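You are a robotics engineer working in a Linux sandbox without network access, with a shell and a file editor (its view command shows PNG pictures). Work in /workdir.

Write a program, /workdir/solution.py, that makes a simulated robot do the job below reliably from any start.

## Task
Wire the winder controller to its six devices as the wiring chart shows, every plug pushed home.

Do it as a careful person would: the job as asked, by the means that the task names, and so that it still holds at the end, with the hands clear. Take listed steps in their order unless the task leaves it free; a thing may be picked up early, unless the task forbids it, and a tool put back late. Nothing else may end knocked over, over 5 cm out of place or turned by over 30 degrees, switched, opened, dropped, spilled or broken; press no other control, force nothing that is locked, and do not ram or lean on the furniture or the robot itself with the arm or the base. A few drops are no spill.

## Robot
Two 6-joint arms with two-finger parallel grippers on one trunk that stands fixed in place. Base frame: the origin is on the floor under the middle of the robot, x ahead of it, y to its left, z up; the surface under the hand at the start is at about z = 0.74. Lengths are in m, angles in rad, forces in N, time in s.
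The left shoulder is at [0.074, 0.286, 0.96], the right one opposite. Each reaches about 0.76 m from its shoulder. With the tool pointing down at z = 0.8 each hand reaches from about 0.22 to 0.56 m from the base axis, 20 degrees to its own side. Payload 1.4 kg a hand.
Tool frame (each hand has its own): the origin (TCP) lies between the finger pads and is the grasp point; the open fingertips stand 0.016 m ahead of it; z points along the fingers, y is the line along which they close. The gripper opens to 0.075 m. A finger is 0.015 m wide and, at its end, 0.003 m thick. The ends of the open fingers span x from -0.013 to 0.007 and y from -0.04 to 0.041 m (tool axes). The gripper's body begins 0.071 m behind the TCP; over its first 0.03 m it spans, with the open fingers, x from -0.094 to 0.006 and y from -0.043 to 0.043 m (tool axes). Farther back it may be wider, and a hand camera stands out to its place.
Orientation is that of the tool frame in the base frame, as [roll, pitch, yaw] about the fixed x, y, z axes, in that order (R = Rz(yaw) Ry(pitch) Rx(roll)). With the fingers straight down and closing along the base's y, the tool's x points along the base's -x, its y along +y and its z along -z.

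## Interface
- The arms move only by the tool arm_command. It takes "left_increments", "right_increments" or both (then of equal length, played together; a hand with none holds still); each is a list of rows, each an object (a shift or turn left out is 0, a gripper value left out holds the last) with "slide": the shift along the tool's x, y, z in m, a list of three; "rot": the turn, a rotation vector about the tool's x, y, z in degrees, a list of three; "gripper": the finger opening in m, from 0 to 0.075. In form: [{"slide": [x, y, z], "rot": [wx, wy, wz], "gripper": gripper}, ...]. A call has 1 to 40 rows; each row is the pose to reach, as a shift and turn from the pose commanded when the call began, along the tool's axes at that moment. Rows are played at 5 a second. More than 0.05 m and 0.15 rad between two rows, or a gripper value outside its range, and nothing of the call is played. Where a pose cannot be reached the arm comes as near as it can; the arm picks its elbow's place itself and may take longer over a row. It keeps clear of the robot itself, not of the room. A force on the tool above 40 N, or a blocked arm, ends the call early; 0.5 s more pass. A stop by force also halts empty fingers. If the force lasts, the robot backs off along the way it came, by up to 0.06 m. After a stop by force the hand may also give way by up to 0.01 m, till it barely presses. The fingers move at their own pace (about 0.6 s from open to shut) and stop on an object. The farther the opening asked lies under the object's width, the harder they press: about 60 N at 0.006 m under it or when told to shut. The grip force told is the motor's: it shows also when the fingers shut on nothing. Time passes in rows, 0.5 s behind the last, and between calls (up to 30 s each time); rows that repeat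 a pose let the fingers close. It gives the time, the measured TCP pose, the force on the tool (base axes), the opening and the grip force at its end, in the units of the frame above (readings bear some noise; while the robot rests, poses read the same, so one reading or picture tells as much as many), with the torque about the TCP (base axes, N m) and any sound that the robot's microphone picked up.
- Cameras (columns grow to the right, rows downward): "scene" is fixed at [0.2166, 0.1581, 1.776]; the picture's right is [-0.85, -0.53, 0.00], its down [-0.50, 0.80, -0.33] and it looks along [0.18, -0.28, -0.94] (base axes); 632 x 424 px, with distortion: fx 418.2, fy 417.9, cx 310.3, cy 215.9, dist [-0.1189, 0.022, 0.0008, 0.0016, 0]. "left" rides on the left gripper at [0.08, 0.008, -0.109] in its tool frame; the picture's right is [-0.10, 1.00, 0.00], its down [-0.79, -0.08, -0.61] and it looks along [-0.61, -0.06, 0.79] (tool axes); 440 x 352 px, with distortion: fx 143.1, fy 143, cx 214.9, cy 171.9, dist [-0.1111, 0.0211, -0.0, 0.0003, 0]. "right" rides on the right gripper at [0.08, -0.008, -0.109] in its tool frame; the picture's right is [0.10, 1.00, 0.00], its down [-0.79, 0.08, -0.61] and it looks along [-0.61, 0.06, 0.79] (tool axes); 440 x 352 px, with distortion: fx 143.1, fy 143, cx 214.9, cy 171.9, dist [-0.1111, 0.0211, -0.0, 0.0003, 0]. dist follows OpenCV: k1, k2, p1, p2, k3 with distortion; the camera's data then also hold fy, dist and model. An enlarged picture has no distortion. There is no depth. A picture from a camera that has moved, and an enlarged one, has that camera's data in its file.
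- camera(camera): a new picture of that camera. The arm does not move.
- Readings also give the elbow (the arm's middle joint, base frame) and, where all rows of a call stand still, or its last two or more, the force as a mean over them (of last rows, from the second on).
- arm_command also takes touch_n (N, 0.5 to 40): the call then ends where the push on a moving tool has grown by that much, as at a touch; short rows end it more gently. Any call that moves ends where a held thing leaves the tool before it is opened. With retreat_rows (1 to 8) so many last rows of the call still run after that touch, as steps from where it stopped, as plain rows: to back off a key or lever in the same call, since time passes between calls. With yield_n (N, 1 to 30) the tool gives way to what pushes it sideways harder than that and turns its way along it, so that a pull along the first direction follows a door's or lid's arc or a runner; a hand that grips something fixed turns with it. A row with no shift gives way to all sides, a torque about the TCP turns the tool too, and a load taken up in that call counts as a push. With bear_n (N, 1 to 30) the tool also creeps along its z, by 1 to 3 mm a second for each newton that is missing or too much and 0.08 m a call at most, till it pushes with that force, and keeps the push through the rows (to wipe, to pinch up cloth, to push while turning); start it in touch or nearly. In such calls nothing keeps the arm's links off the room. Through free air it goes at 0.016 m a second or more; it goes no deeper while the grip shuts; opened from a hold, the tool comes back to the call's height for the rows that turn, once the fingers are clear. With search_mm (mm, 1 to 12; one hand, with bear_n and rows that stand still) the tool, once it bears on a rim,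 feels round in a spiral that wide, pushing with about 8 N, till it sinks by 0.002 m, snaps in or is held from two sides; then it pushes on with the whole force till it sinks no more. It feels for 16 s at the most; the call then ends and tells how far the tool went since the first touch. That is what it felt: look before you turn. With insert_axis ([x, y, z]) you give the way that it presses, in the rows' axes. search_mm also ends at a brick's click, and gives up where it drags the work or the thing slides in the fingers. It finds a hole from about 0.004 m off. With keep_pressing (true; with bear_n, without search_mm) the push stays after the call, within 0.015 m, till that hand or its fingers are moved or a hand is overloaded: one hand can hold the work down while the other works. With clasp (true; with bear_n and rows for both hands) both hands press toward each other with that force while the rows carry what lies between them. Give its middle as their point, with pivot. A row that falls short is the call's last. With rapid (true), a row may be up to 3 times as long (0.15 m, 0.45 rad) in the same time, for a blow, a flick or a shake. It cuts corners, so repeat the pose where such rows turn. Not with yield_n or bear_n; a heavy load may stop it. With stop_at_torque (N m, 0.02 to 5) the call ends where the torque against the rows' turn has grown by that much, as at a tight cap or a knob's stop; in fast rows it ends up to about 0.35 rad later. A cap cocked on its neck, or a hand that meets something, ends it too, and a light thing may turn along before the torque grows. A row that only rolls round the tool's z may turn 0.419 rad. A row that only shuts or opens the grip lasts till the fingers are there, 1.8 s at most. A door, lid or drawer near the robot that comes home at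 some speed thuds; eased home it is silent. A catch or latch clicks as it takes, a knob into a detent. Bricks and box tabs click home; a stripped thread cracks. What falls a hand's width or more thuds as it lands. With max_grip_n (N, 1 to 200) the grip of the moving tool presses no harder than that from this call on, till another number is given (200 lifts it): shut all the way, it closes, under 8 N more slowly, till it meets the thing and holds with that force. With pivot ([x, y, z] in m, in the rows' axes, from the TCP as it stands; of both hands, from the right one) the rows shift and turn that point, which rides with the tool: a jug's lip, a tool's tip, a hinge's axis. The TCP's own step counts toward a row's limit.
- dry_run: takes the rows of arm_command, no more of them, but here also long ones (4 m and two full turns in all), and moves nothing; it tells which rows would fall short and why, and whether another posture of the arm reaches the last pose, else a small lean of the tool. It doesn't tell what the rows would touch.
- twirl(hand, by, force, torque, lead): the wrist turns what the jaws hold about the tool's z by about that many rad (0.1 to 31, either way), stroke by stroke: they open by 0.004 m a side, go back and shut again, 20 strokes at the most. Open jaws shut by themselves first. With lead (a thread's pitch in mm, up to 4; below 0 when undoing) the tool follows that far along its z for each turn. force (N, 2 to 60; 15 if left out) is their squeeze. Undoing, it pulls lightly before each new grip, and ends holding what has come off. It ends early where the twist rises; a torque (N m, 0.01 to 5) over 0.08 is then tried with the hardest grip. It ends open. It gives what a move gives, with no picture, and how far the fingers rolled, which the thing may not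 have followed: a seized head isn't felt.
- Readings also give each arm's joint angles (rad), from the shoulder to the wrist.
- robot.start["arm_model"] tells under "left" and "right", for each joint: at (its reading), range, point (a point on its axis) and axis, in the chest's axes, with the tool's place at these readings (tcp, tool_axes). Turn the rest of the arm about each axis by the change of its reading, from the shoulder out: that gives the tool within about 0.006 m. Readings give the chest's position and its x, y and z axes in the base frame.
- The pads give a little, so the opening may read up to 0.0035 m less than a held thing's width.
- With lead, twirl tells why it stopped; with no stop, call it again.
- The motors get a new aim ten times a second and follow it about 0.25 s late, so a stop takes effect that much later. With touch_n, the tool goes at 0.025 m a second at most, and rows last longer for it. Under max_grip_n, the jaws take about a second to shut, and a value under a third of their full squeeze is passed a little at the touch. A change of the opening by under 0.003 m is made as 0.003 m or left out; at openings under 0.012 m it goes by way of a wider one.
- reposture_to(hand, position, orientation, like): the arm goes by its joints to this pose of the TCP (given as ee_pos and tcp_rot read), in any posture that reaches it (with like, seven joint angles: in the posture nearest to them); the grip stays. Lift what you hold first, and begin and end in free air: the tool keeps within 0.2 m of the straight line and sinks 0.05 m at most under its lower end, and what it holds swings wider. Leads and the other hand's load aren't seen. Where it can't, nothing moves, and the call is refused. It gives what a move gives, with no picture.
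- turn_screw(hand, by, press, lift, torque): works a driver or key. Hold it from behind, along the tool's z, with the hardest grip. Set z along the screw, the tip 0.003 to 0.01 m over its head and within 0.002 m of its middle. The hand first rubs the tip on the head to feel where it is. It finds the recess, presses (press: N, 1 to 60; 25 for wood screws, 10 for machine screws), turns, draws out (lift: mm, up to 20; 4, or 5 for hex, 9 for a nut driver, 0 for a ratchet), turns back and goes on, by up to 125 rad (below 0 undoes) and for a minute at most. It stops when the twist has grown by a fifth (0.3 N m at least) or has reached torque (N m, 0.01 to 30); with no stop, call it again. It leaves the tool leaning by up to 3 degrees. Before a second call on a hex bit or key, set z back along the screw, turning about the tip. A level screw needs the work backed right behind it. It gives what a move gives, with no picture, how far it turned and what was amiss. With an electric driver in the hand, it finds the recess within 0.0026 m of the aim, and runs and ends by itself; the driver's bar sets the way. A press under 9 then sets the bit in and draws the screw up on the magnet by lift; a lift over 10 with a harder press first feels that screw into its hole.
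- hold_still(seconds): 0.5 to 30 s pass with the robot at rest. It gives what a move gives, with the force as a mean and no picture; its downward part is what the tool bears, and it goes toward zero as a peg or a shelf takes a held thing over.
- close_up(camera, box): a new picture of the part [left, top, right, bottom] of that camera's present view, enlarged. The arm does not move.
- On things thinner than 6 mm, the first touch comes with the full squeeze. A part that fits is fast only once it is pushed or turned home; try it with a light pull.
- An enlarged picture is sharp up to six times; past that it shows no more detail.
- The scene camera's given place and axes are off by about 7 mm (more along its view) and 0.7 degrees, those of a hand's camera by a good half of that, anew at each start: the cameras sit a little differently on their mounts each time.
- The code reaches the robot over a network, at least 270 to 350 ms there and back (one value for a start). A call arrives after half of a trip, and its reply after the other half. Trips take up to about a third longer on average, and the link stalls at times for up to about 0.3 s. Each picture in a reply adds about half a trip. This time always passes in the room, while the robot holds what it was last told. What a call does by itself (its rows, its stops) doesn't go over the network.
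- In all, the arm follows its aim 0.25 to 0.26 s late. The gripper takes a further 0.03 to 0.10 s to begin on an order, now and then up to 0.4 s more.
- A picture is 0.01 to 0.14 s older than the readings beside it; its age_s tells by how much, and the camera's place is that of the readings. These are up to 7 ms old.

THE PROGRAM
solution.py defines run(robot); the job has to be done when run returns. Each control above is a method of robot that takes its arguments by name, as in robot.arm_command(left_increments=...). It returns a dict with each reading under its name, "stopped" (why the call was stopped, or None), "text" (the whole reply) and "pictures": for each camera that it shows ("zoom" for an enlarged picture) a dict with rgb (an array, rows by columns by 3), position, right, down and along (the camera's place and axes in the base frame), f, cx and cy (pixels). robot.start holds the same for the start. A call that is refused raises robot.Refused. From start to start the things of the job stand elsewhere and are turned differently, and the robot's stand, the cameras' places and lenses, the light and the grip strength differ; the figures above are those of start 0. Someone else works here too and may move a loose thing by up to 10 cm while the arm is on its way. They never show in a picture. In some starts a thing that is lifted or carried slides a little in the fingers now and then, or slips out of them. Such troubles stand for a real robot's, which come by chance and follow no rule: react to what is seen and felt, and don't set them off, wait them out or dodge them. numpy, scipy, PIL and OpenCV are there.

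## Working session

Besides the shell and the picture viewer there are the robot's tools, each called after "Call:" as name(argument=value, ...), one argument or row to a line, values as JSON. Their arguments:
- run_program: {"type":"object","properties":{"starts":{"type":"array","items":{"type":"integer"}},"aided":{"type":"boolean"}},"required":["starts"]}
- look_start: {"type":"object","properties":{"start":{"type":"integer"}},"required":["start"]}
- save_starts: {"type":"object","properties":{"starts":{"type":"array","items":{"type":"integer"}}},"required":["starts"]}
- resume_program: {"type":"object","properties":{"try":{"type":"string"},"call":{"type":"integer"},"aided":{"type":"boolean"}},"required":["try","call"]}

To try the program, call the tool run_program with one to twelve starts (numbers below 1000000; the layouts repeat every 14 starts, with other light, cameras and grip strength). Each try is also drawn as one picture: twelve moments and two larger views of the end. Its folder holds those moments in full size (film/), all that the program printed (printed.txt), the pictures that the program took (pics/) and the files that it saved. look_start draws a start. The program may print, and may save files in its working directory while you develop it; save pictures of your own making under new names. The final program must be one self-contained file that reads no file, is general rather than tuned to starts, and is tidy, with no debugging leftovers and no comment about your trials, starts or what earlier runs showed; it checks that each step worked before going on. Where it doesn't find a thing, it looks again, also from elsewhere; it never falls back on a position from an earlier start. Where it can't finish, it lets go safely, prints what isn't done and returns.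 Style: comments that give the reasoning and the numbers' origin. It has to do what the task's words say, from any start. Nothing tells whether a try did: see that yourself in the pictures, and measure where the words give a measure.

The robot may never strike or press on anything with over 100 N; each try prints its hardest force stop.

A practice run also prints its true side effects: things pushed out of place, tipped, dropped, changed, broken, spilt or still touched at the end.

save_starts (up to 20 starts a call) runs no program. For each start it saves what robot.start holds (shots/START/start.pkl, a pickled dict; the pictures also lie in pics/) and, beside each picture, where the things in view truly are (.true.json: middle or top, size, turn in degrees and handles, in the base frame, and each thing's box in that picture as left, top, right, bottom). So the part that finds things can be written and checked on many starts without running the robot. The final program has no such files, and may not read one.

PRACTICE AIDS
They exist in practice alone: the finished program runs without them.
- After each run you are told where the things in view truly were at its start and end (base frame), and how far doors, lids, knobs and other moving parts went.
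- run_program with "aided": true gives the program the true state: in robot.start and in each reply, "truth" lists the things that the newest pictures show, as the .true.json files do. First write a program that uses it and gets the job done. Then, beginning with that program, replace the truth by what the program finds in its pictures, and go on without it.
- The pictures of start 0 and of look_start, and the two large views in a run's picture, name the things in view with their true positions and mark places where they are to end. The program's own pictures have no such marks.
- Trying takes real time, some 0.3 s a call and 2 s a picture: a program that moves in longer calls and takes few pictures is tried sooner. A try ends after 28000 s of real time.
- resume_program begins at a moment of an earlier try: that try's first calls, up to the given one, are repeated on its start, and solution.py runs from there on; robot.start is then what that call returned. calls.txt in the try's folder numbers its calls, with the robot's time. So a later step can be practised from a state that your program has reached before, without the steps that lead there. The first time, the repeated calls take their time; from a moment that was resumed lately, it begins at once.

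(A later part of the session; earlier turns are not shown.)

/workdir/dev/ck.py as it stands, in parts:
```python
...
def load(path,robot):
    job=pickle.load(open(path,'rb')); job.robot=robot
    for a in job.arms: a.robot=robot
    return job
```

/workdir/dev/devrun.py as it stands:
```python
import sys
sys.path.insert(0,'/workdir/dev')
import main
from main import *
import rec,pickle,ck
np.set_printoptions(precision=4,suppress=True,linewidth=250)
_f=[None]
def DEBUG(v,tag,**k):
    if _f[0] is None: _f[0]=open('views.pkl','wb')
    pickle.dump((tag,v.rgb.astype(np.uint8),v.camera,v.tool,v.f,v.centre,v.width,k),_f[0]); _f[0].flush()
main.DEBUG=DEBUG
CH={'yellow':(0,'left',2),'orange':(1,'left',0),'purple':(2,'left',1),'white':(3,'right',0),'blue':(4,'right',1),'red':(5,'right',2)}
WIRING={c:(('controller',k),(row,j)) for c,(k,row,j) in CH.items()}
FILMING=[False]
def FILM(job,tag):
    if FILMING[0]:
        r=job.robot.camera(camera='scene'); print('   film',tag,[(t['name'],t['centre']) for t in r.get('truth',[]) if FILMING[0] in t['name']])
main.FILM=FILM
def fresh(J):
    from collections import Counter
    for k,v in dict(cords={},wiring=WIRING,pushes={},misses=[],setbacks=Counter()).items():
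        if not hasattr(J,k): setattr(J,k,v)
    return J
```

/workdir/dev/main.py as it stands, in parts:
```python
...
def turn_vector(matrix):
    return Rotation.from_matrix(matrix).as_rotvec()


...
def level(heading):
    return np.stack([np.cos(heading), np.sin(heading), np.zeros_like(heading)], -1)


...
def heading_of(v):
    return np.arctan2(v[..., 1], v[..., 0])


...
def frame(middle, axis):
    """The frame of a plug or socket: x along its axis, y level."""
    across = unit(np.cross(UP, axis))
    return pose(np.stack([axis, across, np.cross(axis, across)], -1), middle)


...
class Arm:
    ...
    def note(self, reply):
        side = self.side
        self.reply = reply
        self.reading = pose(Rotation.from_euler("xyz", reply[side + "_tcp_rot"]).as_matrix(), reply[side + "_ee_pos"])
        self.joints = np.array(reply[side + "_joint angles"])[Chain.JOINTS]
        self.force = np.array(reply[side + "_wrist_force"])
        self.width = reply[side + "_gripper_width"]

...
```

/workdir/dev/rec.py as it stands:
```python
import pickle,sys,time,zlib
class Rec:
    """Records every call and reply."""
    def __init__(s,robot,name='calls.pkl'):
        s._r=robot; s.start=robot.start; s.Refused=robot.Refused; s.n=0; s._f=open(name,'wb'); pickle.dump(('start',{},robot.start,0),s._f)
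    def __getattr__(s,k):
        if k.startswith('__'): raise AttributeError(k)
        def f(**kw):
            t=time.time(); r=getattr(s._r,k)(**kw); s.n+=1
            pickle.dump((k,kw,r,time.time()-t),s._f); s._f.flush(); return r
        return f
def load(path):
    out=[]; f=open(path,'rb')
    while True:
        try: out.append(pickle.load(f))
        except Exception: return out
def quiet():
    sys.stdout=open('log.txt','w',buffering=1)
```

```bash
cd /workdir/dev && cat > t33.py <<'E'
from devrun import *
def show(run,ckf,calls,off):
    J=ck.load(f'/workdir/runs/{run}/{ckf}',None); C=rec.load(f'/workdir/runs/{run}/calls.pkl'); a=J.right
    for n0,ns in calls:
        a.note(C[n0-off][2]); T0=a.tool; j0=a.joints; print(run,n0,'joints',j0)
        for n in ns:
            r=C[n-off][2]; a.note(r); T=a.tool; h=level(heading_of(-T0[:3,0])); F=frame(T0[:3,3],h)[:3,:3]
            print('  ',n,'d',((T[:3,3]-T0[:3,3])@F*1000).round(1),'rot',np.degrees(turn_vector(T[:3,:3]@T0[:3,:3].T)@F).round(1),'F',(a.force@F).round(1),'M',(np.array(r['right_torque'])@F).round(2),'grip',r['right_gripper_force'],r['right_gripper_width'],r.get('heard',''))
show('015_start0','survey.ck',[(41,(43,44,45)),(55,(57,58,59)),(74,(76,77,78))],0)
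show('015_start5','survey.ck',[(83,(85,86,87))],0)
show('017_start0','s0.ck',[(57,range(59,66)),(130,range(132,140))],32)
E
python3 t33.py
```

```text
015_start0 41 joints [-0.12   0.574  1.899  0.604  2.122  1.459]
   43 d [18.1  1.4  3.2] rot [ 0.9 -1.  -0.2] F [-7.3  2.5 -1.9] M [-0.03 -0.04 -0.02] grip 60.0 0.0148 
   44 d [25.3  1.5  3.1] rot [ 1.1 -1.5 -0.7] F [-15.4  -1.9   0.1] M [ 0.14  0.01 -0.01] grip 60.2 0.0148 snap
   45 d [16.8  1.8  1.9] rot [ 1.  -1.  -1.1] F [ 5.7 -3.5 -2.6] M [-0.05  0.24  0.14] grip 59.7 0.0148 
015_start0 55 joints [0.25  0.641 1.841 0.061 1.676 0.227]
   57 d [17.5 -2.6  5. ] rot [-0.3 -0.6 -0.2] F [-14.5  -1.1   0.5] M [-0.03 -0.06 -0.06] grip 60.2 0.0149 
   58 d [24.6 -2.6  5.8] rot [-0.  -1.3 -0.7] F [-24.9  -1.    2.2] M [ 0.   -0.16 -0.04] grip 60.0 0.0149 snap
   59 d [19.4  1.5  3.4] rot [ 0.4 -1.6 -0.3] F [ 7.8  1.7 -3.7] M [-0.02  0.06  0.06] grip 60.0 0.0149 
015_start0 74 joints [ 0.922  1.066  1.031  0.37   1.342 -0.66 ]
   76 d [18.1  0.4 -6.1] rot [1.2 0.4 0.4] F [-14.3   7.6   0. ] M [-0.02 -0.06  0.09] grip 59.9 0.0149 
   77 d [25.6  0.1 -4.4] rot [ 0.9 -0.5  0.6] F [-17.9   6.1   0.1] M [-0.06  0.06 -0.05] grip 60.2 0.0149 snap
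   78 d [16.  -3.5 -7.3] rot [-0.4 -0.4  0.2] F [ 2.  -1.  -2.4] M [-0.03  0.04 -0.14] grip 60.0 0.0149 
015_start5 83 joints [0.01  0.414 2.126 0.614 2.128 1.712]
   85 d [16.4  1.9  0.7] rot [ 0.2 -0.4 -0.9] F [-10.5   2.   -0.6] M [ 0.   -0.01 -0.06] grip 55.1 0.015 
   86 d [23.7  2.8  0.6] rot [ 0.8 -0.6 -1.3] F [-16.6   1.7  -1.2] M [0.09 0.   0.07] grip 55.2 0.0148 snap
   87 d [15.7  0.6 -0.8] rot [ 0.1 -1.1 -2. ] F [ 4.4 -3.3 -1.5] M [0.04 0.09 0.08] grip 55.3 0.0148 
017_start0 57 joints [-0.134  0.307  2.32   0.433  2.14   1.449]
   59 d [16.  -1.6  0. ] rot [ 0.3 -0.2  0.2] F [-10.    4.1  -0.4] M [-0.03 -0.14  0.  ] grip 59.9 0.0149 
   60 d [21.3 -1.1  0. ] rot [ 0.2 -0.7 -0. ] F [-16.6  -5.5   0.9] M [ 0.13 -0.02 -0.08] grip 60.0 0.0149 
   61 d [22.  -0.7  0.3] rot [-0.3 -0.7 -0.3] F [-18.5  -3.5  -0.2] M [ 0.13  0.   -0.03] grip 59.9 0.0149 
   62 d [23.  -0.3  0.6] rot [-0.  -0.9 -0.3] F [-19.9   3.1  -0.2] M [ 0.08  0.12 -0.01] grip 60.3 0.0149 
   63 d [24.1  0.2  1. ] rot [ 0.2 -1.1 -0.4] F [-23.    2.4  -3.1] M [0.05 0.24 0.05] grip 60.2 0.0149 
   64 d [13.5 -0.5 -0.5] rot [ 0.7 -0.2 -1.1] F [ 5.6  1.2 -3.7] M [-0.07  0.24  0.1 ] grip 60.2 0.0149 
   65 d [-18.   -1.2  -1.3] rot [ 0.1  0.2 -0.2] F [ 1.7 -5.4  1.1] M [-0.05 -0.05  0.06] grip 60.0 0.0149 
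017_start0 130 joints [-0.093  0.874  1.361  0.859  2.154  1.504]
   132 d [15.7  1.1  2.1] rot [-0.4 -1.   0.4] F [-9.1 -1.4 -0.8] M [-0.01 -0.06 -0.03] grip 60.0 0.0149 
   133 d [22.4  1.3  2.4] rot [ 0.  -1.4 -0. ] F [-16.4   4.5   0.6] M [ 0.05 -0.13 -0.06] grip 60.1 0.0149 
   134 d [23.7  1.2  2.6] rot [ 0.  -1.6 -0.1] F [-18.2  -0.6  -2.3] M [ 0.1  -0.01 -0.02] grip 60.7 0.0149 
   135 d [25.4  1.1  2.9] rot [ 0.3 -1.7 -0. ] F [-21.3   3.4  -0.3] M [ 0.07  0.04 -0.06] grip 59.5 0.0149 
   136 d [26.8  1.3  3.3] rot [ 0.1 -1.9 -0.2] F [-24.   -5.2  -2.9] M [0.22 0.12 0.  ] grip 60.0 0.0149 
   137 d [13.2  2.4  1.9] rot [ 0.6 -0.5 -0.6] F [ 3.7  3.5 -3.2] M [-0.05  0.13  0.08] grip 59.8 0.0149 
   138 d [9.8 2.3 0.5] rot [ 0.5 -2.5 -2. ] F [ 9.8 -1.4 -5.7] M [0.08 0.49 0.33] grip 60.2 0.0149 
   139 d [11.2  2.8  0.6] rot [ 0.2 -2.6 -0.6] F [4.5 2.2 0. ] M [-0.01  0.05  0.03] grip 60.6 0.0149 
```

```bash
cd /workdir && ls && wc -l src/*.py && cat src/10_base.py src/20_arm.py
```

```text
dev
pics
runs
shots
solution.py
src
src_v1
start0
v
  237 src/10_base.py
  190 src/20_arm.py
   96 src/30_rings.py
  101 src/35_cell.py
  214 src/40_plugs.py
   69 src/45_cords.py
  163 src/50_space.py
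  201 src/60_bench.py
  163 src/70_hands.py
  233 src/80_job.py
 1667 total
import itertools
import math
from collections import Counter, namedtuple

import cv2
import numpy as np
from scipy.ndimage import map_coordinates
from scipy.optimize import linear_sum_assignment
from scipy.sparse.csgraph import dijkstra, minimum_spanning_tree
from scipy.spatial.distance import cdist
from scipy.spatial.transform import Rotation

rad = math.radians
AHEAD, ACROSS, UP = np.eye(3)

# ---- Sizes of the parts (m), measured in enlarged pictures -------------------------------
BENCH_Z = 0.74
SOCKET_Z = 0.782                                   # all sockets are level, 42 mm over the bench
# The three rows of sockets: how many, how far apart, and the radius of the ring printed round each.
ROW_COUNT = {"controller": 6, "left": 3, "right": 3}
ROW_PITCH = {"controller": 0.06, "left": 0.09, "right": 0.09}
RING_RADIUS = {"controller": 0.0132, "left": 0.0177, "right": 0.0177}
# A plug along its axis, from its middle: cone, coloured barrel, nut, pin.
TAIL, BARREL_REAR, BARREL_FRONT, NUT_FRONT, PIN_TIP = -0.028, -0.018, 0.008, 0.016, 0.028
CORD_RADIUS, CONE_RADII, BARREL_RADIUS, NUT_RADIUS, PIN_RADIUS = 0.0022, (0.0035, 0.006), 0.008, 0.0087, 0.0049
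LEAD_SPAN = 0.466                                  # between the middles of a taut lead's plugs
LYING_Z = BENCH_Z + 0.0083                         # axis of a plug that lies on its nut's flat
# Sections of a finger in the tool frame: z, front x, rear x, thickness.
FINGER = np.array([[16, -6, 4, 3], [4, -15, 6, 5], [-10, -28, 7, 9], [-35, -51, 7, 25], [-50, -80, 7, 33],
                   [-62, -94, 7, 38]]) / 1000
APEX_SPREAD = 0.0034                               # the fingers' apexes are this much farther apart than the opening
FULL_OPEN = 0.075


class Trouble(Exception):
    """A step did not work; the message says which."""


# ---- Geometry: these work on single vectors and 4 x 4 poses, and on arrays of them -----------
def norm(v):
    return np.linalg.norm(v, axis=-1)


def unit(v):
    return v / norm(v)[..., None]


def dot(a, b):
    return (a * b).sum(-1)


def apply(rotation, v):
    return (rotation @ np.asarray(v)[..., None])[..., 0]


def turn(axis, angle=1.0):
    """Rotation matrix for a turn about the axis by its length times the angle."""
    vector = np.asarray(angle, float)[..., None] * axis
    return Rotation.from_rotvec(vector.reshape(-1, 3)).as_matrix().reshape(*vector.shape, 3)


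def turn_vector(matrix):
    return Rotation.from_matrix(matrix).as_rotvec()


def wrap(angle):
    return (angle + math.pi) % (2 * math.pi) - math.pi


def level(heading):
    return np.stack([np.cos(heading), np.sin(heading), np.zeros_like(heading)], -1)


def flat(v):
    return v * [1, 1, 0]


def heading_of(v):
    return np.arctan2(v[..., 1], v[..., 0])


def angle_about(axis, a, b):
    """The turn about the axis that brings a in line with b."""
    return np.arctan2(dot(axis, np.cross(a, b)), dot(a, b) - dot(a, axis) * dot(b, axis))


def pose(rotation, position):
    t = np.zeros(np.broadcast_shapes(np.shape(rotation)[:-2], np.shape(position)[:-1]) + (4, 4))
    t[..., :3, :3], t[..., :3, 3], t[..., 3, 3] = rotation, position, 1
    return t


def inverse(t):
    back = np.swapaxes(t[..., :3, :3], -1, -2)
    return pose(back, -apply(back, t[..., :3, 3]))


def carry(t, points):
    return apply(t[..., :3, :3], points) + t[..., :3, 3]


def shifted(t, shift):
    return pose(t[..., :3, :3], t[..., :3, 3] + shift)


def between(a, b, share):
    rotation = turn(turn_vector(b[:3, :3] @ a[:3, :3].T), share) @ a[:3, :3]
    return pose(rotation, a[:3, 3] + np.multiply.outer(share, b[:3, 3] - a[:3, 3]))


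def gap(a, b):
    """Distance and angle between two poses."""
    return norm(a[:3, 3] - b[:3, 3]), norm(turn_vector(a[:3, :3] @ b[:3, :3].T))


def frame(middle, axis):
    """The frame of a plug or socket: x along its axis, y level."""
    across = unit(np.cross(UP, axis))
    return pose(np.stack([axis, across, np.cross(axis, across)], -1), middle)


def tool_axes(heading, tilt):
    """Fingers down and tilted forward along the heading, the camera behind them."""
    return turn(UP, heading) @ turn(ACROSS, math.pi - np.asarray(tilt))


def fit_numbers(misfits, numbers, rounds=8):
    """Gauss-Newton on misfits that are 1 at their usual size; those beyond 2 count less and less."""
    for k in range(rounds):
        now = misfits(numbers)
        slopes = np.column_stack([misfits(numbers + 1e-6 * change) - now for change in np.eye(len(numbers))]) / 1e-6
        weight = (1 + (now / 2) ** 2) ** (-0.5 if k else 0.0)
        numbers = numbers - np.linalg.solve((slopes.T * weight) @ slopes + np.eye(len(numbers)), (slopes.T * weight) @ now)
    return numbers


class Chain:
    """An arm's kinematics: a base turn, three parallel pitch joints and two wrist joints that cross."""
    JOINTS = [0, 1, 3, 4, 5, 6]                    # the third of the seven readings is a dummy

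    def __init__(self, start, side):
        model = start["arm_model"][side]
        chest = pose(np.array(start["chest axes"]).T, start["chest position"])
        self.zero, self.limits, point, axis = (np.array(model[key])[self.JOINTS]
                                               for key in ("at", "range", "point", "axis"))
        self.point, self.axis = carry(chest, point), unit(apply(chest[:3, :3], axis))
        self.tool = chest @ pose(Rotation.from_matrix(np.array(model["tool_axes"]).T).as_matrix(), model["tcp"])
        self.wrist = self.point[4] + self.axis[4] * dot(self.point[5] - self.point[4], self.axis[4])
        self.wrist_in_tool = carry(inverse(self.tool), self.wrist)

    def forward(self, joints):
        rotations = turn(self.axis, joints - self.zero)
        links = pose(rotations, self.point - apply(rotations, self.point))
        tool = self.tool
        for k in range(5, -1, -1):
            tool = links[..., k, :, :] @ tool
        return tool

    def levers(self, joints):
        """How far (m) the hand's weight, 0.1 m up the gripper, hangs out from each joint's axis."""
        heights = carry(self.forward(joints[..., None, :] + 1e-4 * np.eye(7, 6)), [-0.04, 0.0, -0.1])[..., 2]
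        return (heights[..., :6] - heights[..., 6:]) / 1e-4

    def solve(self, tool):
        """Joint angles for a tool pose, and the elbow's bend (below 0: out of reach)."""
        axis, point, pitch = self.axis, self.point, self.axis[1]
        wrist = carry(tool, self.wrist_in_tool)
        base = angle_about(axis[0], self.wrist - point[0], wrist - point[0])
        undo = turn(axis[0], -base)
        rest = undo @ tool[..., :3, :3] @ self.tool[:3, :3].T
        # The wrist's swing alone takes the last axis out of the arm's plane.
        swing = np.arcsin(np.clip(dot(pitch, rest @ axis[5]), -1, 1)) - math.asin(pitch @ axis[5])
        swing = swing * np.sign(np.linalg.det([pitch, axis[4], axis[5]]))
        swung = turn(axis[4], swing)
        total = angle_about(pitch, swung @ axis[5], rest @ axis[5])
        pitched = turn(pitch, total)
        spin = angle_about(axis[5], axis[4], np.swapaxes(pitched @ swung, -1, -2) @ rest @ axis[4])
        # Upper arm and forearm make a triangle with the line from the shoulder to the fourth joint.
        line = apply(undo, wrist - point[0]) + point[0] - pitched @ (self.wrist - point[3]) - point[1]
        upper, fore = point[2] - point[1], point[3] - point[2]
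        cosine = (dot(line, line) - upper @ upper - fore @ fore) / (2 * norm(upper) * norm(fore))
        bend = np.arccos(np.clip(cosine, -1, 1))
        elbow = bend - angle_about(pitch, upper, fore)
        shoulder = angle_about(pitch, upper + turn(pitch, elbow) @ fore, line)
        joints = self.zero + np.stack([base, shoulder, elbow, wrap(total - shoulder - elbow), swing, spin], -1)
        joints[..., 5] = wrap(joints[..., 5])
        return joints, np.where(cosine < 1, bend, 1 - cosine)


class View:
    """A picture, with the camera's pose (axes: right, down, along) in the base frame."""

    def __init__(self, picture):
        self.rgb = picture["rgb"].astype(np.float32)
        self.f = picture["f"]
        self.centre = np.array([picture["cx"], picture["cy"]])
        self.dist = np.array(picture.get("dist", np.zeros(5)), float)
        axes = np.column_stack([picture[key] for key in ("right", "down", "along")])
        self.camera = pose(Rotation.from_matrix(axes).as_matrix(), picture["position"])

    @property
    def eye(self):
        return self.camera[:3, 3]

    def project(self, points):
        local = (np.asarray(points) - self.eye) @ self.camera[:3, :3]
        slope = local[..., :2] / np.maximum(local[..., 2:], 1e-3)
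        square = (slope ** 2).sum(-1, keepdims=True)
        return self.centre + self.f * slope * (1 + self.dist[0] * square + self.dist[1] * square ** 2)

    def rays(self, pixels):
        """Lines of sight in the camera's own axes (for enlarged pictures, which have no distortion)."""
        slope = (np.asarray(pixels, float) - self.centre) / self.f
        return unit(np.concatenate([slope, np.ones_like(slope[..., :1])], -1))

    def on_level(self, pixels, height):
        rays = self.rays(pixels) @ self.camera[:3, :3].T
        return self.eye + rays * (height - self.eye[2]) / np.minimum(rays[..., 2:], -1e-3)

    def inside(self, pixels, margin=0):
        size = np.array(self.rgb.shape[1::-1])
        return ((pixels >= margin) & (pixels <= size - 1 - margin)).all(-1)

    def pixel_size(self, point):
        """Off the camera's axis things are drawn larger, by the cosine one way and by its square the other."""
        sight = point - self.eye
        return norm(sight) * np.abs(unit(sight) @ self.camera[:3, 2]) ** 1.5 / self.f


def sample(image, pixels):
    """Bilinear values of a grey or colour image."""
    where = [pixels[..., 1], pixels[..., 0]]
    if image.ndim == 2:
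        return map_coordinates(image, where, order=1, mode="nearest")
    return np.stack([sample(image[..., k], pixels) for k in range(image.shape[2])], -1)


# ---- The arms ----------------------------------------------------------------------------
# How far (rad) friction lets each motor trail its command, from slow strokes to and fro.
JOINT_LAG = np.array([0.004, 0.013, 0.010, 0.008, 0.008, 0.008])
# The joints' stiffness (N m a rad): the torque told in a push, over how far each then trails its command.
STIFFNESS = np.array([80, 80, 80, 15, 10, 10])
# How far a joint trails its motor, from pictures of the same pose; gravity takes up the play of the others.
GEAR_PLAY = np.array([0.0025, 0.0005, 0.0, 0.0, 0.0015, 0.001])
# What the readings miss, with its usual size and spread: each joint's offset (rad) and sag (rad per m of lever),
# then the turn (rad) and shift (m) of the shoulder's seat, and of the camera's.
USUAL_ERROR = np.r_[np.zeros(6), 0, 0.028, 0.025, 0.08, 0.08, 0, 0, -0.02, 0, np.zeros(9)]
ERROR_SPREAD = np.r_[0.01, 0.012, 0.02, 0.04, 0.04, 0.06, 1e-3, 0.015, 0.03, 0.035, 0.08, 1e-3,
                     0.007, 0.007, 1e-3, [0.005] * 3, [0.005] * 3, [0.004] * 3]


def finger_sections(opening):
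    """Corners of the fingers' sections in the tool frame: finger, section, corner, xyz."""
    return np.array([[[[x, side * (opening / 2 + y), z] for x in (front, rear) for y in (0, thick)]
                      for z, front, rear, thick in FINGER] for side in (1, -1)])


def finger_apexes(opening):
    """The corners of the two fingertips that the hand camera sees."""
    return np.array([[FINGER[0, 2], side * (opening + APEX_SPREAD) / 2, FINGER[0, 0]] for side in (1, -1)])


class Arm:
    """One arm. Poses given to it and by it are true ones: the readings with the calibration applied."""

    def __init__(self, robot, side):
        self.robot, self.side = robot, side
        self.sign = 1 if side == "left" else -1
        self.chain = Chain(robot.start, side)
        self.note(robot.start)
        self.take_error(USUAL_ERROR)
        self.lens = View(robot.start["pictures"][side])
        self.mount = inverse(self.reading) @ self.lens.camera
        self.command = self.reading.copy()         # rows count from the commanded pose, so it is tracked
        self.going = np.zeros(6)                   # which way each joint moved last, -1 to 1
        # Raised beside the trunk, the hand is out of the other's way.
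        self.rest = pose(tool_axes(self.sign * rad(30), 0.0), [0.25, self.sign * 0.46, 1.0])
        self.parked, self.heard = False, ""

    def take_error(self, error):
        self.error, self.offsets, self.sag = error, error[:6], error[6:12]
        shoulder = self.chain.point[0]
        self.base_error = pose(turn(error[12:15]), shoulder - turn(error[12:15]) @ shoulder + error[15:18])
        self.mount_error = pose(turn(error[18:21]), error[21:])

    def note(self, reply):
        side = self.side
        self.reply = reply
        self.reading = pose(Rotation.from_euler("xyz", reply[side + "_tcp_rot"]).as_matrix(), reply[side + "_ee_pos"])
        self.joints = np.array(reply[side + "_joint angles"])[Chain.JOINTS]
        self.force = np.array(reply[side + "_wrist_force"])
        self.width = reply[side + "_gripper_width"]

    def nudge(self, joints, change):
        """What a small change of the joint angles does to a pose in the base frame."""
        return self.chain.forward(joints + change) @ inverse(self.chain.forward(joints))

    def corrected(self, stated, joints, going, levers):
        return self.base_error @ self.nudge(joints, self.offsets - GEAR_PLAY * going - self.sag * levers) @ stated

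    @property
    def tool(self):
        return self.corrected(self.reading, self.joints, self.going, self.chain.levers(self.joints))

    @property
    def camera_in_tool(self):
        return self.mount @ self.mount_error

    def solve(self, tool):
        """The motors' angles for a true pose."""
        joints = self.chain.solve(inverse(self.base_error) @ tool)[0] - self.offsets
        return joints + self.sag * self.chain.levers(joints + self.sag * self.chain.levers(joints))

    def reached(self, joints):
        """The true pose for the motors' angles."""
        return self.base_error @ self.chain.forward(joints + self.offsets - self.sag * self.chain.levers(joints))

    def room(self, tool):
        """How far (rad) the tightest joint is from its limit at a true pose; below 0: no reach."""
        joints, bend = self.chain.solve(inverse(self.base_error) @ tool)
        low, high = self.chain.limits.T + self.offsets
        # An elbow that is nearly straight cannot push along the arm, so it counts as a limit too.
        return np.minimum(np.minimum(joints - low, high - joints).min(-1), bend - 0.25)

    def winding(self, joints, point, force):
        """How far the motors must aim past these angles for a point of the tool to push with a force.

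        A command that merely lies beyond the touch would tip the soft wrist by half a degree a newton.
        """
        places = carry(self.chain.forward(joints[..., None, :] + 1e-5 * np.eye(7, 6)), point)
        return dot(places[..., :6, :] - places[..., 6:, :], force[..., None, :]) / 1e-5 / STIFFNESS

    def rows_to(self, commands, opening=None):
        back = inverse(self.command)
        rows = [{"slide": (back @ t)[:3, 3].tolist(), "rot": np.degrees(turn_vector((back @ t)[:3, :3])).tolist()}
                for t in commands]
        return rows if opening is None else [dict(row, gripper=opening) for row in rows]

    def play(self, commands, opening=None):
        """Plays commanded poses, a row each; tells whether all of them were played."""
        self.parked, self.heard = False, ""
        for first in range(0, len(commands), 40):
            part = commands[first:first + 40]
            self.note(self.robot.arm_command(**{self.side + "_increments": self.rows_to(part, opening)}))
            self.command = part[-1]
            self.heard += str(self.reply.get("heard", ""))
            if self.reply["stopped"]:              # the robot then takes the measured pose as its command
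                self.going = np.zeros(6)
                self.command = self.reading.copy()
                return False
        return True

    def path(self, tools, step, by_joints=False):
        """The motors' angles, a row each, through true poses on straight lines or by the joints."""
        rows = []
        for start, goal in zip([self.tool, *tools], tools):
            distance, angle = gap(start, goal)
            count = max(1, math.ceil(max(distance / step, angle / 0.11)))
            rows.append(np.linspace(self.solve(start), self.solve(goal), count + 1)[1:] if by_joints
                        else self.solve(between(start, goal, np.arange(1, count + 1) / count)))
        return np.concatenate(rows)

    def run(self, path, opening=None, winding=0.0):
        """Plays a path, leading each joint by its friction's lag and its play."""
        led = []
        for before, aim in zip([self.solve(self.tool), *path], path):
            # A joint that is to move by 3 mrad or more must be led by the whole lag.
            self.going = np.clip(self.going + (aim - before) / 0.0015, -1, 1)
            led.append(aim + self.going * (JOINT_LAG + GEAR_PLAY))
        aims = np.clip(np.array(led) + winding, *self.chain.limits.T)
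        return self.play(self.within_limits(self.chain.forward(aims)), opening)

    def follow(self, tools, opening=None, step=0.03):
        return self.run(self.path(tools, step), opening)

    def within_limits(self, commands):
        """Splits rows that would be longer than the 0.05 m and 0.15 rad allowed."""
        rows = [self.command]
        for command in commands:
            distance, angle = gap(rows[-1], command)
            count = max(1, math.ceil(max(distance / 0.049, angle / 0.147)))
            rows += list(between(rows[-1], command, np.arange(1, count + 1) / count))
        return rows[1:]

    def resync(self, share=0.5):
        """In free air the command is the reading plus the lag; this keeps the tracked one from drifting."""
        self.command = between(self.command, self.nudge(self.joints, self.going * JOINT_LAG) @ self.reading, share)

    def grip(self, opening):
        self.play([self.command], opening)

    def look(self, point, zoom):
        """An enlarged picture round a point given in the base frame."""
        self.lens.camera = self.tool @ self.camera_in_tool
        size = np.array(self.lens.rgb.shape[1::-1], float)
        half = size / zoom / 2
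        middle = np.clip(self.lens.project(point), half, size - half)
        reply = self.robot.close_up(camera=self.side, box=[float(v) for v in (*(middle - half), *(middle + half))])
        view = View(reply["pictures"]["zoom"])
        view.arm, view.width = self, self.width
        view.state = view.camera, self.joints, self.going, self.chain.levers(self.joints)
        self.place(view)
        return view

    def place(self, view):
        """Gives a view of this arm the camera's and the tool's true poses, by the present calibration."""
        view.camera = self.corrected(*view.state) @ self.mount_error
        view.tool = view.camera @ inverse(self.camera_in_tool)

    def viewpoint(self, point, heading, slant, distance, most=60):
        """A tool pose that has the point in the part of the picture that the fingers leave free.

        The camera looks at it along the heading, slanted from the vertical. The free part reaches from
        19 degrees behind the fingers' direction to 33 ahead of it. Other headings and slants are tried in turn.
        """
        options = [(abs(swing) + abs(more) + abs(ahead - 12) / 2, swing, more, ahead)
                   for swing in range(-60, 61, 15) for more in (-10, 0, 10, 20) for ahead in (2, 12, 20) if abs(swing) <= most]
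        for _, swing, more, ahead in sorted(options):
            way, angle = heading + rad(swing), slant + rad(more)
            eye = point + distance * (math.cos(angle) * UP - math.sin(angle) * level(way))
            axes = tool_axes(way, angle - rad(ahead))
            tool = pose(axes, eye - axes @ self.mount[:3, 3])
            if self.room(tool) > 0.1 and tool[2, 3] > BENCH_Z + 0.125:
                return tool
        return None
```

```bash
cd /workdir && cat src/70_hands.py
```

```text
# ---- Handling a lead -----------------------------------------------------------------------
PIN_LENGTH = PIN_TIP - NUT_FRONT
PLUG_WIDTH = 0.0135, 0.0165                        # the 16 mm barrel reads 15; a cord caught beside it adds 2.5
CORD_WIDTH = 0.001, 0.0055                         # the pads give, so the 4.4 mm cord reads less
IN_HAND_SPREAD = np.array([0.004, 0.0007, 0.002, 0.1, 0.03])     # flat pads leave a plug free in their plane only


class Hands(Bench):
    """Taking, laying and plugging in. Each of these checks itself, and raises Trouble if it didn't work."""

    def __init__(self, robot):
        super().__init__(robot)
        self.push_force = 16.0                     # N; raised to what the plugs turn out to need

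    def pinch(self, arm, tool, grasp, narrow, widths):
        """Goes down to a grasp's pose, shuts the fingers and lifts."""
        # The fingers narrow while their tips are still above any cord that lies alongside, so as not to catch it.
        above = shifted(tool, max(0.0, grasp.depth - 0.001) * UP)
        arm.follow([shifted(tool, HOVER / 2), above, above], grasp.opening, step=0.01)
        short = arm.tool[2, 3] - above[2, 3]
        if short < 0.005:
            arm.grip(narrow)
            arm.follow([shifted(tool, -0.001 * UP)] * 2)
            arm.grip(0.0)
        print("  down", np.round((arm.tool - tool)[:3, 3] * 1000, 1), f"short {short * 1000:.1f} width {arm.width * 1000:.1f}")
        if not widths[0] < arm.width < widths[1]:
            DEBUG(arm.look(tool[:3, 3], 3.5), "bad grip")
            self.let_go(arm, UP)
            raise Trouble("the fingers were held up" if short >= 0.005 else "the fingers shut on the wrong thing")
        arm.follow([shifted(arm.tool, HOVER)], step=0.02)

    def take_plug(self, arm, colour, plug, grasp):
        """Picks a plug up and gives its frame in the tool's."""
        self.travel(arm, shifted(plug @ grasp.take, HOVER), 0.045)
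        view = arm.look(plug[:3, 3], 3.5)
        self.note_plugs(view)
        DEBUG(view, "hover", plug=(view.plugs[colour] or [plug])[0])
        near = [other for other in view.plugs[colour] if alike(plug, other)]
        if not near:
            raise Trouble(f"the {colour} plug is no longer where it was seen")
        print("  plug", np.round(near[0][:3, 3] * 1000, 1), "moved", np.round((near[0] - plug)[:3, 3] * 1000, 1))
        self.pinch(arm, near[0] @ grasp.take, grasp, 2 * BARREL_RADIUS + 0.002, PLUG_WIDTH)
        self.lying[colour] = [other for other in self.lying[colour] if other is not near[0]]
        return self.held_plug(arm, colour, inverse(grasp.hold))[0]

    def take_cord(self, arm, colour, stretch, grasp):
        """Picks a cord up at a straight stretch."""
        self.travel(arm, shifted(stretch @ grasp.take, HOVER), 0.045)
        view = arm.look(stretch[:3, 3], 2.5)
        DEBUG(view, "cord", plug=stretch)
        seen = straight_stretch(cord_points(view, colour, self.hidden(view)), stretch[:3, 3])
        if seen is None or abs(seen[:3, 0] @ stretch[:3, 0]) < 0.9:
            raise Trouble(f"the {colour} cord is no longer where it was seen")
        self.pinch(arm, shifted(stretch, seen[:3, 3] - stretch[:3, 3]) @ grasp.take, grasp, 0.013, CORD_WIDTH)

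    def held_plug(self, arm, colour, held, point=None):
        """Looks how the plug lies in the fingers: its frame in the tool's, and the view."""
        self.check_hold(arm, PLUG_WIDTH)
        expected = arm.tool @ held
        view = arm.look(expected[:3, 3] if point is None else point, 4)
        plug, share = fit_plug(view, expected, expected, IN_HAND_SPREAD)
        moved = inverse(expected) @ plug
        print("  in hand", np.round(moved[:3, 3] * 1000, 1), np.round(np.degrees(turn_vector(moved[:3, :3])), 1), f"{share:.2f}", arm.width)
        DEBUG(view, "held", plug=plug)
        return inverse(view.tool) @ plug, view

    @staticmethod
    def check_hold(arm, widths):
        if arm.width < widths[0]:
            raise Trouble("the lead slipped out of the fingers")

    def let_go(self, arm, way):
        """Opens the fingers with no load on them, and draws the hand back."""
        here = arm.tool
        arm.grip(0.028)
        arm.follow([shifted(here, 0.045 * way)], step=0.025)
        arm.resync()

    def put_down(self, arm, held, plug, tether=None):
        """Lays the held plug on the bench and lets go of it."""
        tool = plug @ inverse(held)
        self.travel(arm, shifted(tool, HOVER), held=held, tether=tether)
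        arm.follow([shifted(tool, 0.002 * UP)], step=0.015)
        self.let_go(arm, UP)

    def lay(self, arm, length, spot, end, held=None, tether=None):
        """Draws the lead out from under other cords by lifting it till it hangs, and lays it down on top of them.

        The plug at that length from the hand lands on the spot; the hand ends at the end pose.
        """
        widths = CORD_WIDTH if held is None else PLUG_WIDTH
        here, away = arm.tool, flat(end[:3, 3] - spot)
        if length > 0.3:
            first, top = (hoisted(arm, over, length) for over in (here[:3, 3], spot))
        else:
            first, top = (pose(tool[:3, :3], flat(over) + (BENCH_Z + 0.05 + length) * UP)
                          for tool, over in ((here, here[:3, 3]), (end, spot)))
        # A hand that sinks as fast as it moves off leaves the lead straight, and neither drags nor pushes its plug.
        sunk = min(0.6 * length, norm(away))
        share = min(1.0, (sunk + 0.05) / (top[2, 3] - end[2, 3]))
        halfway = pose(between(top, end, share)[:3, :3], flat(spot) + sunk * unit(away) + (BENCH_Z + length - sunk) * UP)
        for tool, step in ((first, 0.04), (top, 0.025), (shifted(top, -0.045 * UP), 0.025), (halfway, 0.035), (end, 0.035)):
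            if tool is end or (arm.room(tool) > 0.03 and not (tether and norm(tool[:3, 3] - tether[0]) > tether[1])):
                self.travel(arm, tool, held=held, tether=tether, step=step)
                self.check_hold(arm, widths)
                FILM(self, "lay")
            else:
                print("  lay: pose left out", np.round(tool[:3, 3], 3), arm.room(tool))

    def insert(self, arm, colour, name, held, tether):
        """Pushes the held plug home and lets go of it."""
        socket = self.socket(name)
        cost, roll = push_cost(arm, socket, inverse(held), self.fixed())
        if cost > 50:
            raise Trouble(f"the {colour} plug cannot be pushed home as it is held")

        def tool_at(depth):
            """The tool's pose with the pin's tip so far inside the socket."""
            return seat(socket) @ back_by(PIN_LENGTH - np.asarray(depth)) @ rolled(roll) @ inverse(held)

        def tip():
            return carry(inverse(socket) @ arm.tool @ held, PIN_TIP * AHEAD)

        def press(tools, forces):
            path = arm.solve(np.asarray(tools))
            done = arm.run(path, winding=arm.winding(path, held[:3, 3], np.outer(forces, socket[:3, 0])))
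            print(f"  press {forces[-1]:.0f}: tip", np.round(tip() * 1000, 1), "rot", np.round(np.degrees(turn_vector((inverse(socket) @ arm.tool @ held @ rolled(-roll))[:3, :3])), 1),
                  "F", np.round(arm.force @ socket[:3, :3], 1), arm.heard, (arm.reply["stopped"] or "")[:60])
            return done

        self.travel(arm, tool_at(PIN_LENGTH - LEAD_IN), held=held, tether=tether)
        # Bearing with 8 N, the tip reads up to 4 mm deep on the rim, and over 6 mm in the hole.
        for radius, in_hole in ((0.003, 0.0045), (0.004, 0.0035), (0.003, 0.0025), (0.005, 0.0025)):
            arm.follow([tool_at(-0.008)], step=0.01)
            held, view = self.held_plug(arm, colour, held, socket[:3, 3])
            plug = view.tool @ held
            seen, score = fit_socket(view, name[0], socket, finger_mask(view) | hull_mask(view, plug_solids(plug), 1))
            print("  socket", np.round((inverse(socket) @ seen)[:3, 3] * 1000, 1), f"{score:.2f}", "tip", np.round(tip() * 1000, 1))
            DEBUG(view, "near", plug=plug, socket=seen)
            if score > 0.7:
                socket = seen
            # A spiral out and back in, bearing lightly on the face, lets the pin drop into the hole.
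            count = round(radius / 0.000125)
            turns = np.arange(count) * 2 * math.pi / 7
            radii = radius * np.interp(np.arange(count), [-1, 0.75 * count, count - 1], [0, 1, 0])
            spiral = shifted(tool_at(0.005), apply(socket[:3, :3], radii[:, None] * np.column_stack([0 * turns, np.cos(turns), np.sin(turns)])))
            press([tool_at(-0.003), tool_at(0.001), *spiral, *[tool_at(0.008)] * 2], [0, 1.5, *[3] * count, 8, 8])
            snapped = "snap" in arm.heard
            if tip()[0] > in_hole and not snapped:
                for force in self.push_force + np.array([0, 3, 6, 10]):
                    done = press([tool_at(PIN_LENGTH)] * 3, [force] * 3)
                    snapped = "snap" in arm.heard
                    if snapped or not done:
                        break
            # A light pull: a plug that is home stays and reads over 9 mm deep, any other comes out to under 5.
            press([tool_at(0.002)] * 3, [0.0] * 3)
            if tip()[0] > (0.006 if snapped else 0.008):
                self.seated[name] = colour
                return self.let_go(arm, -arm.tool[:3, 2])
            arm.follow([tool_at(-0.025)], step=0.02)
        raise Trouble(f"the {colour} plug did not go home")
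```

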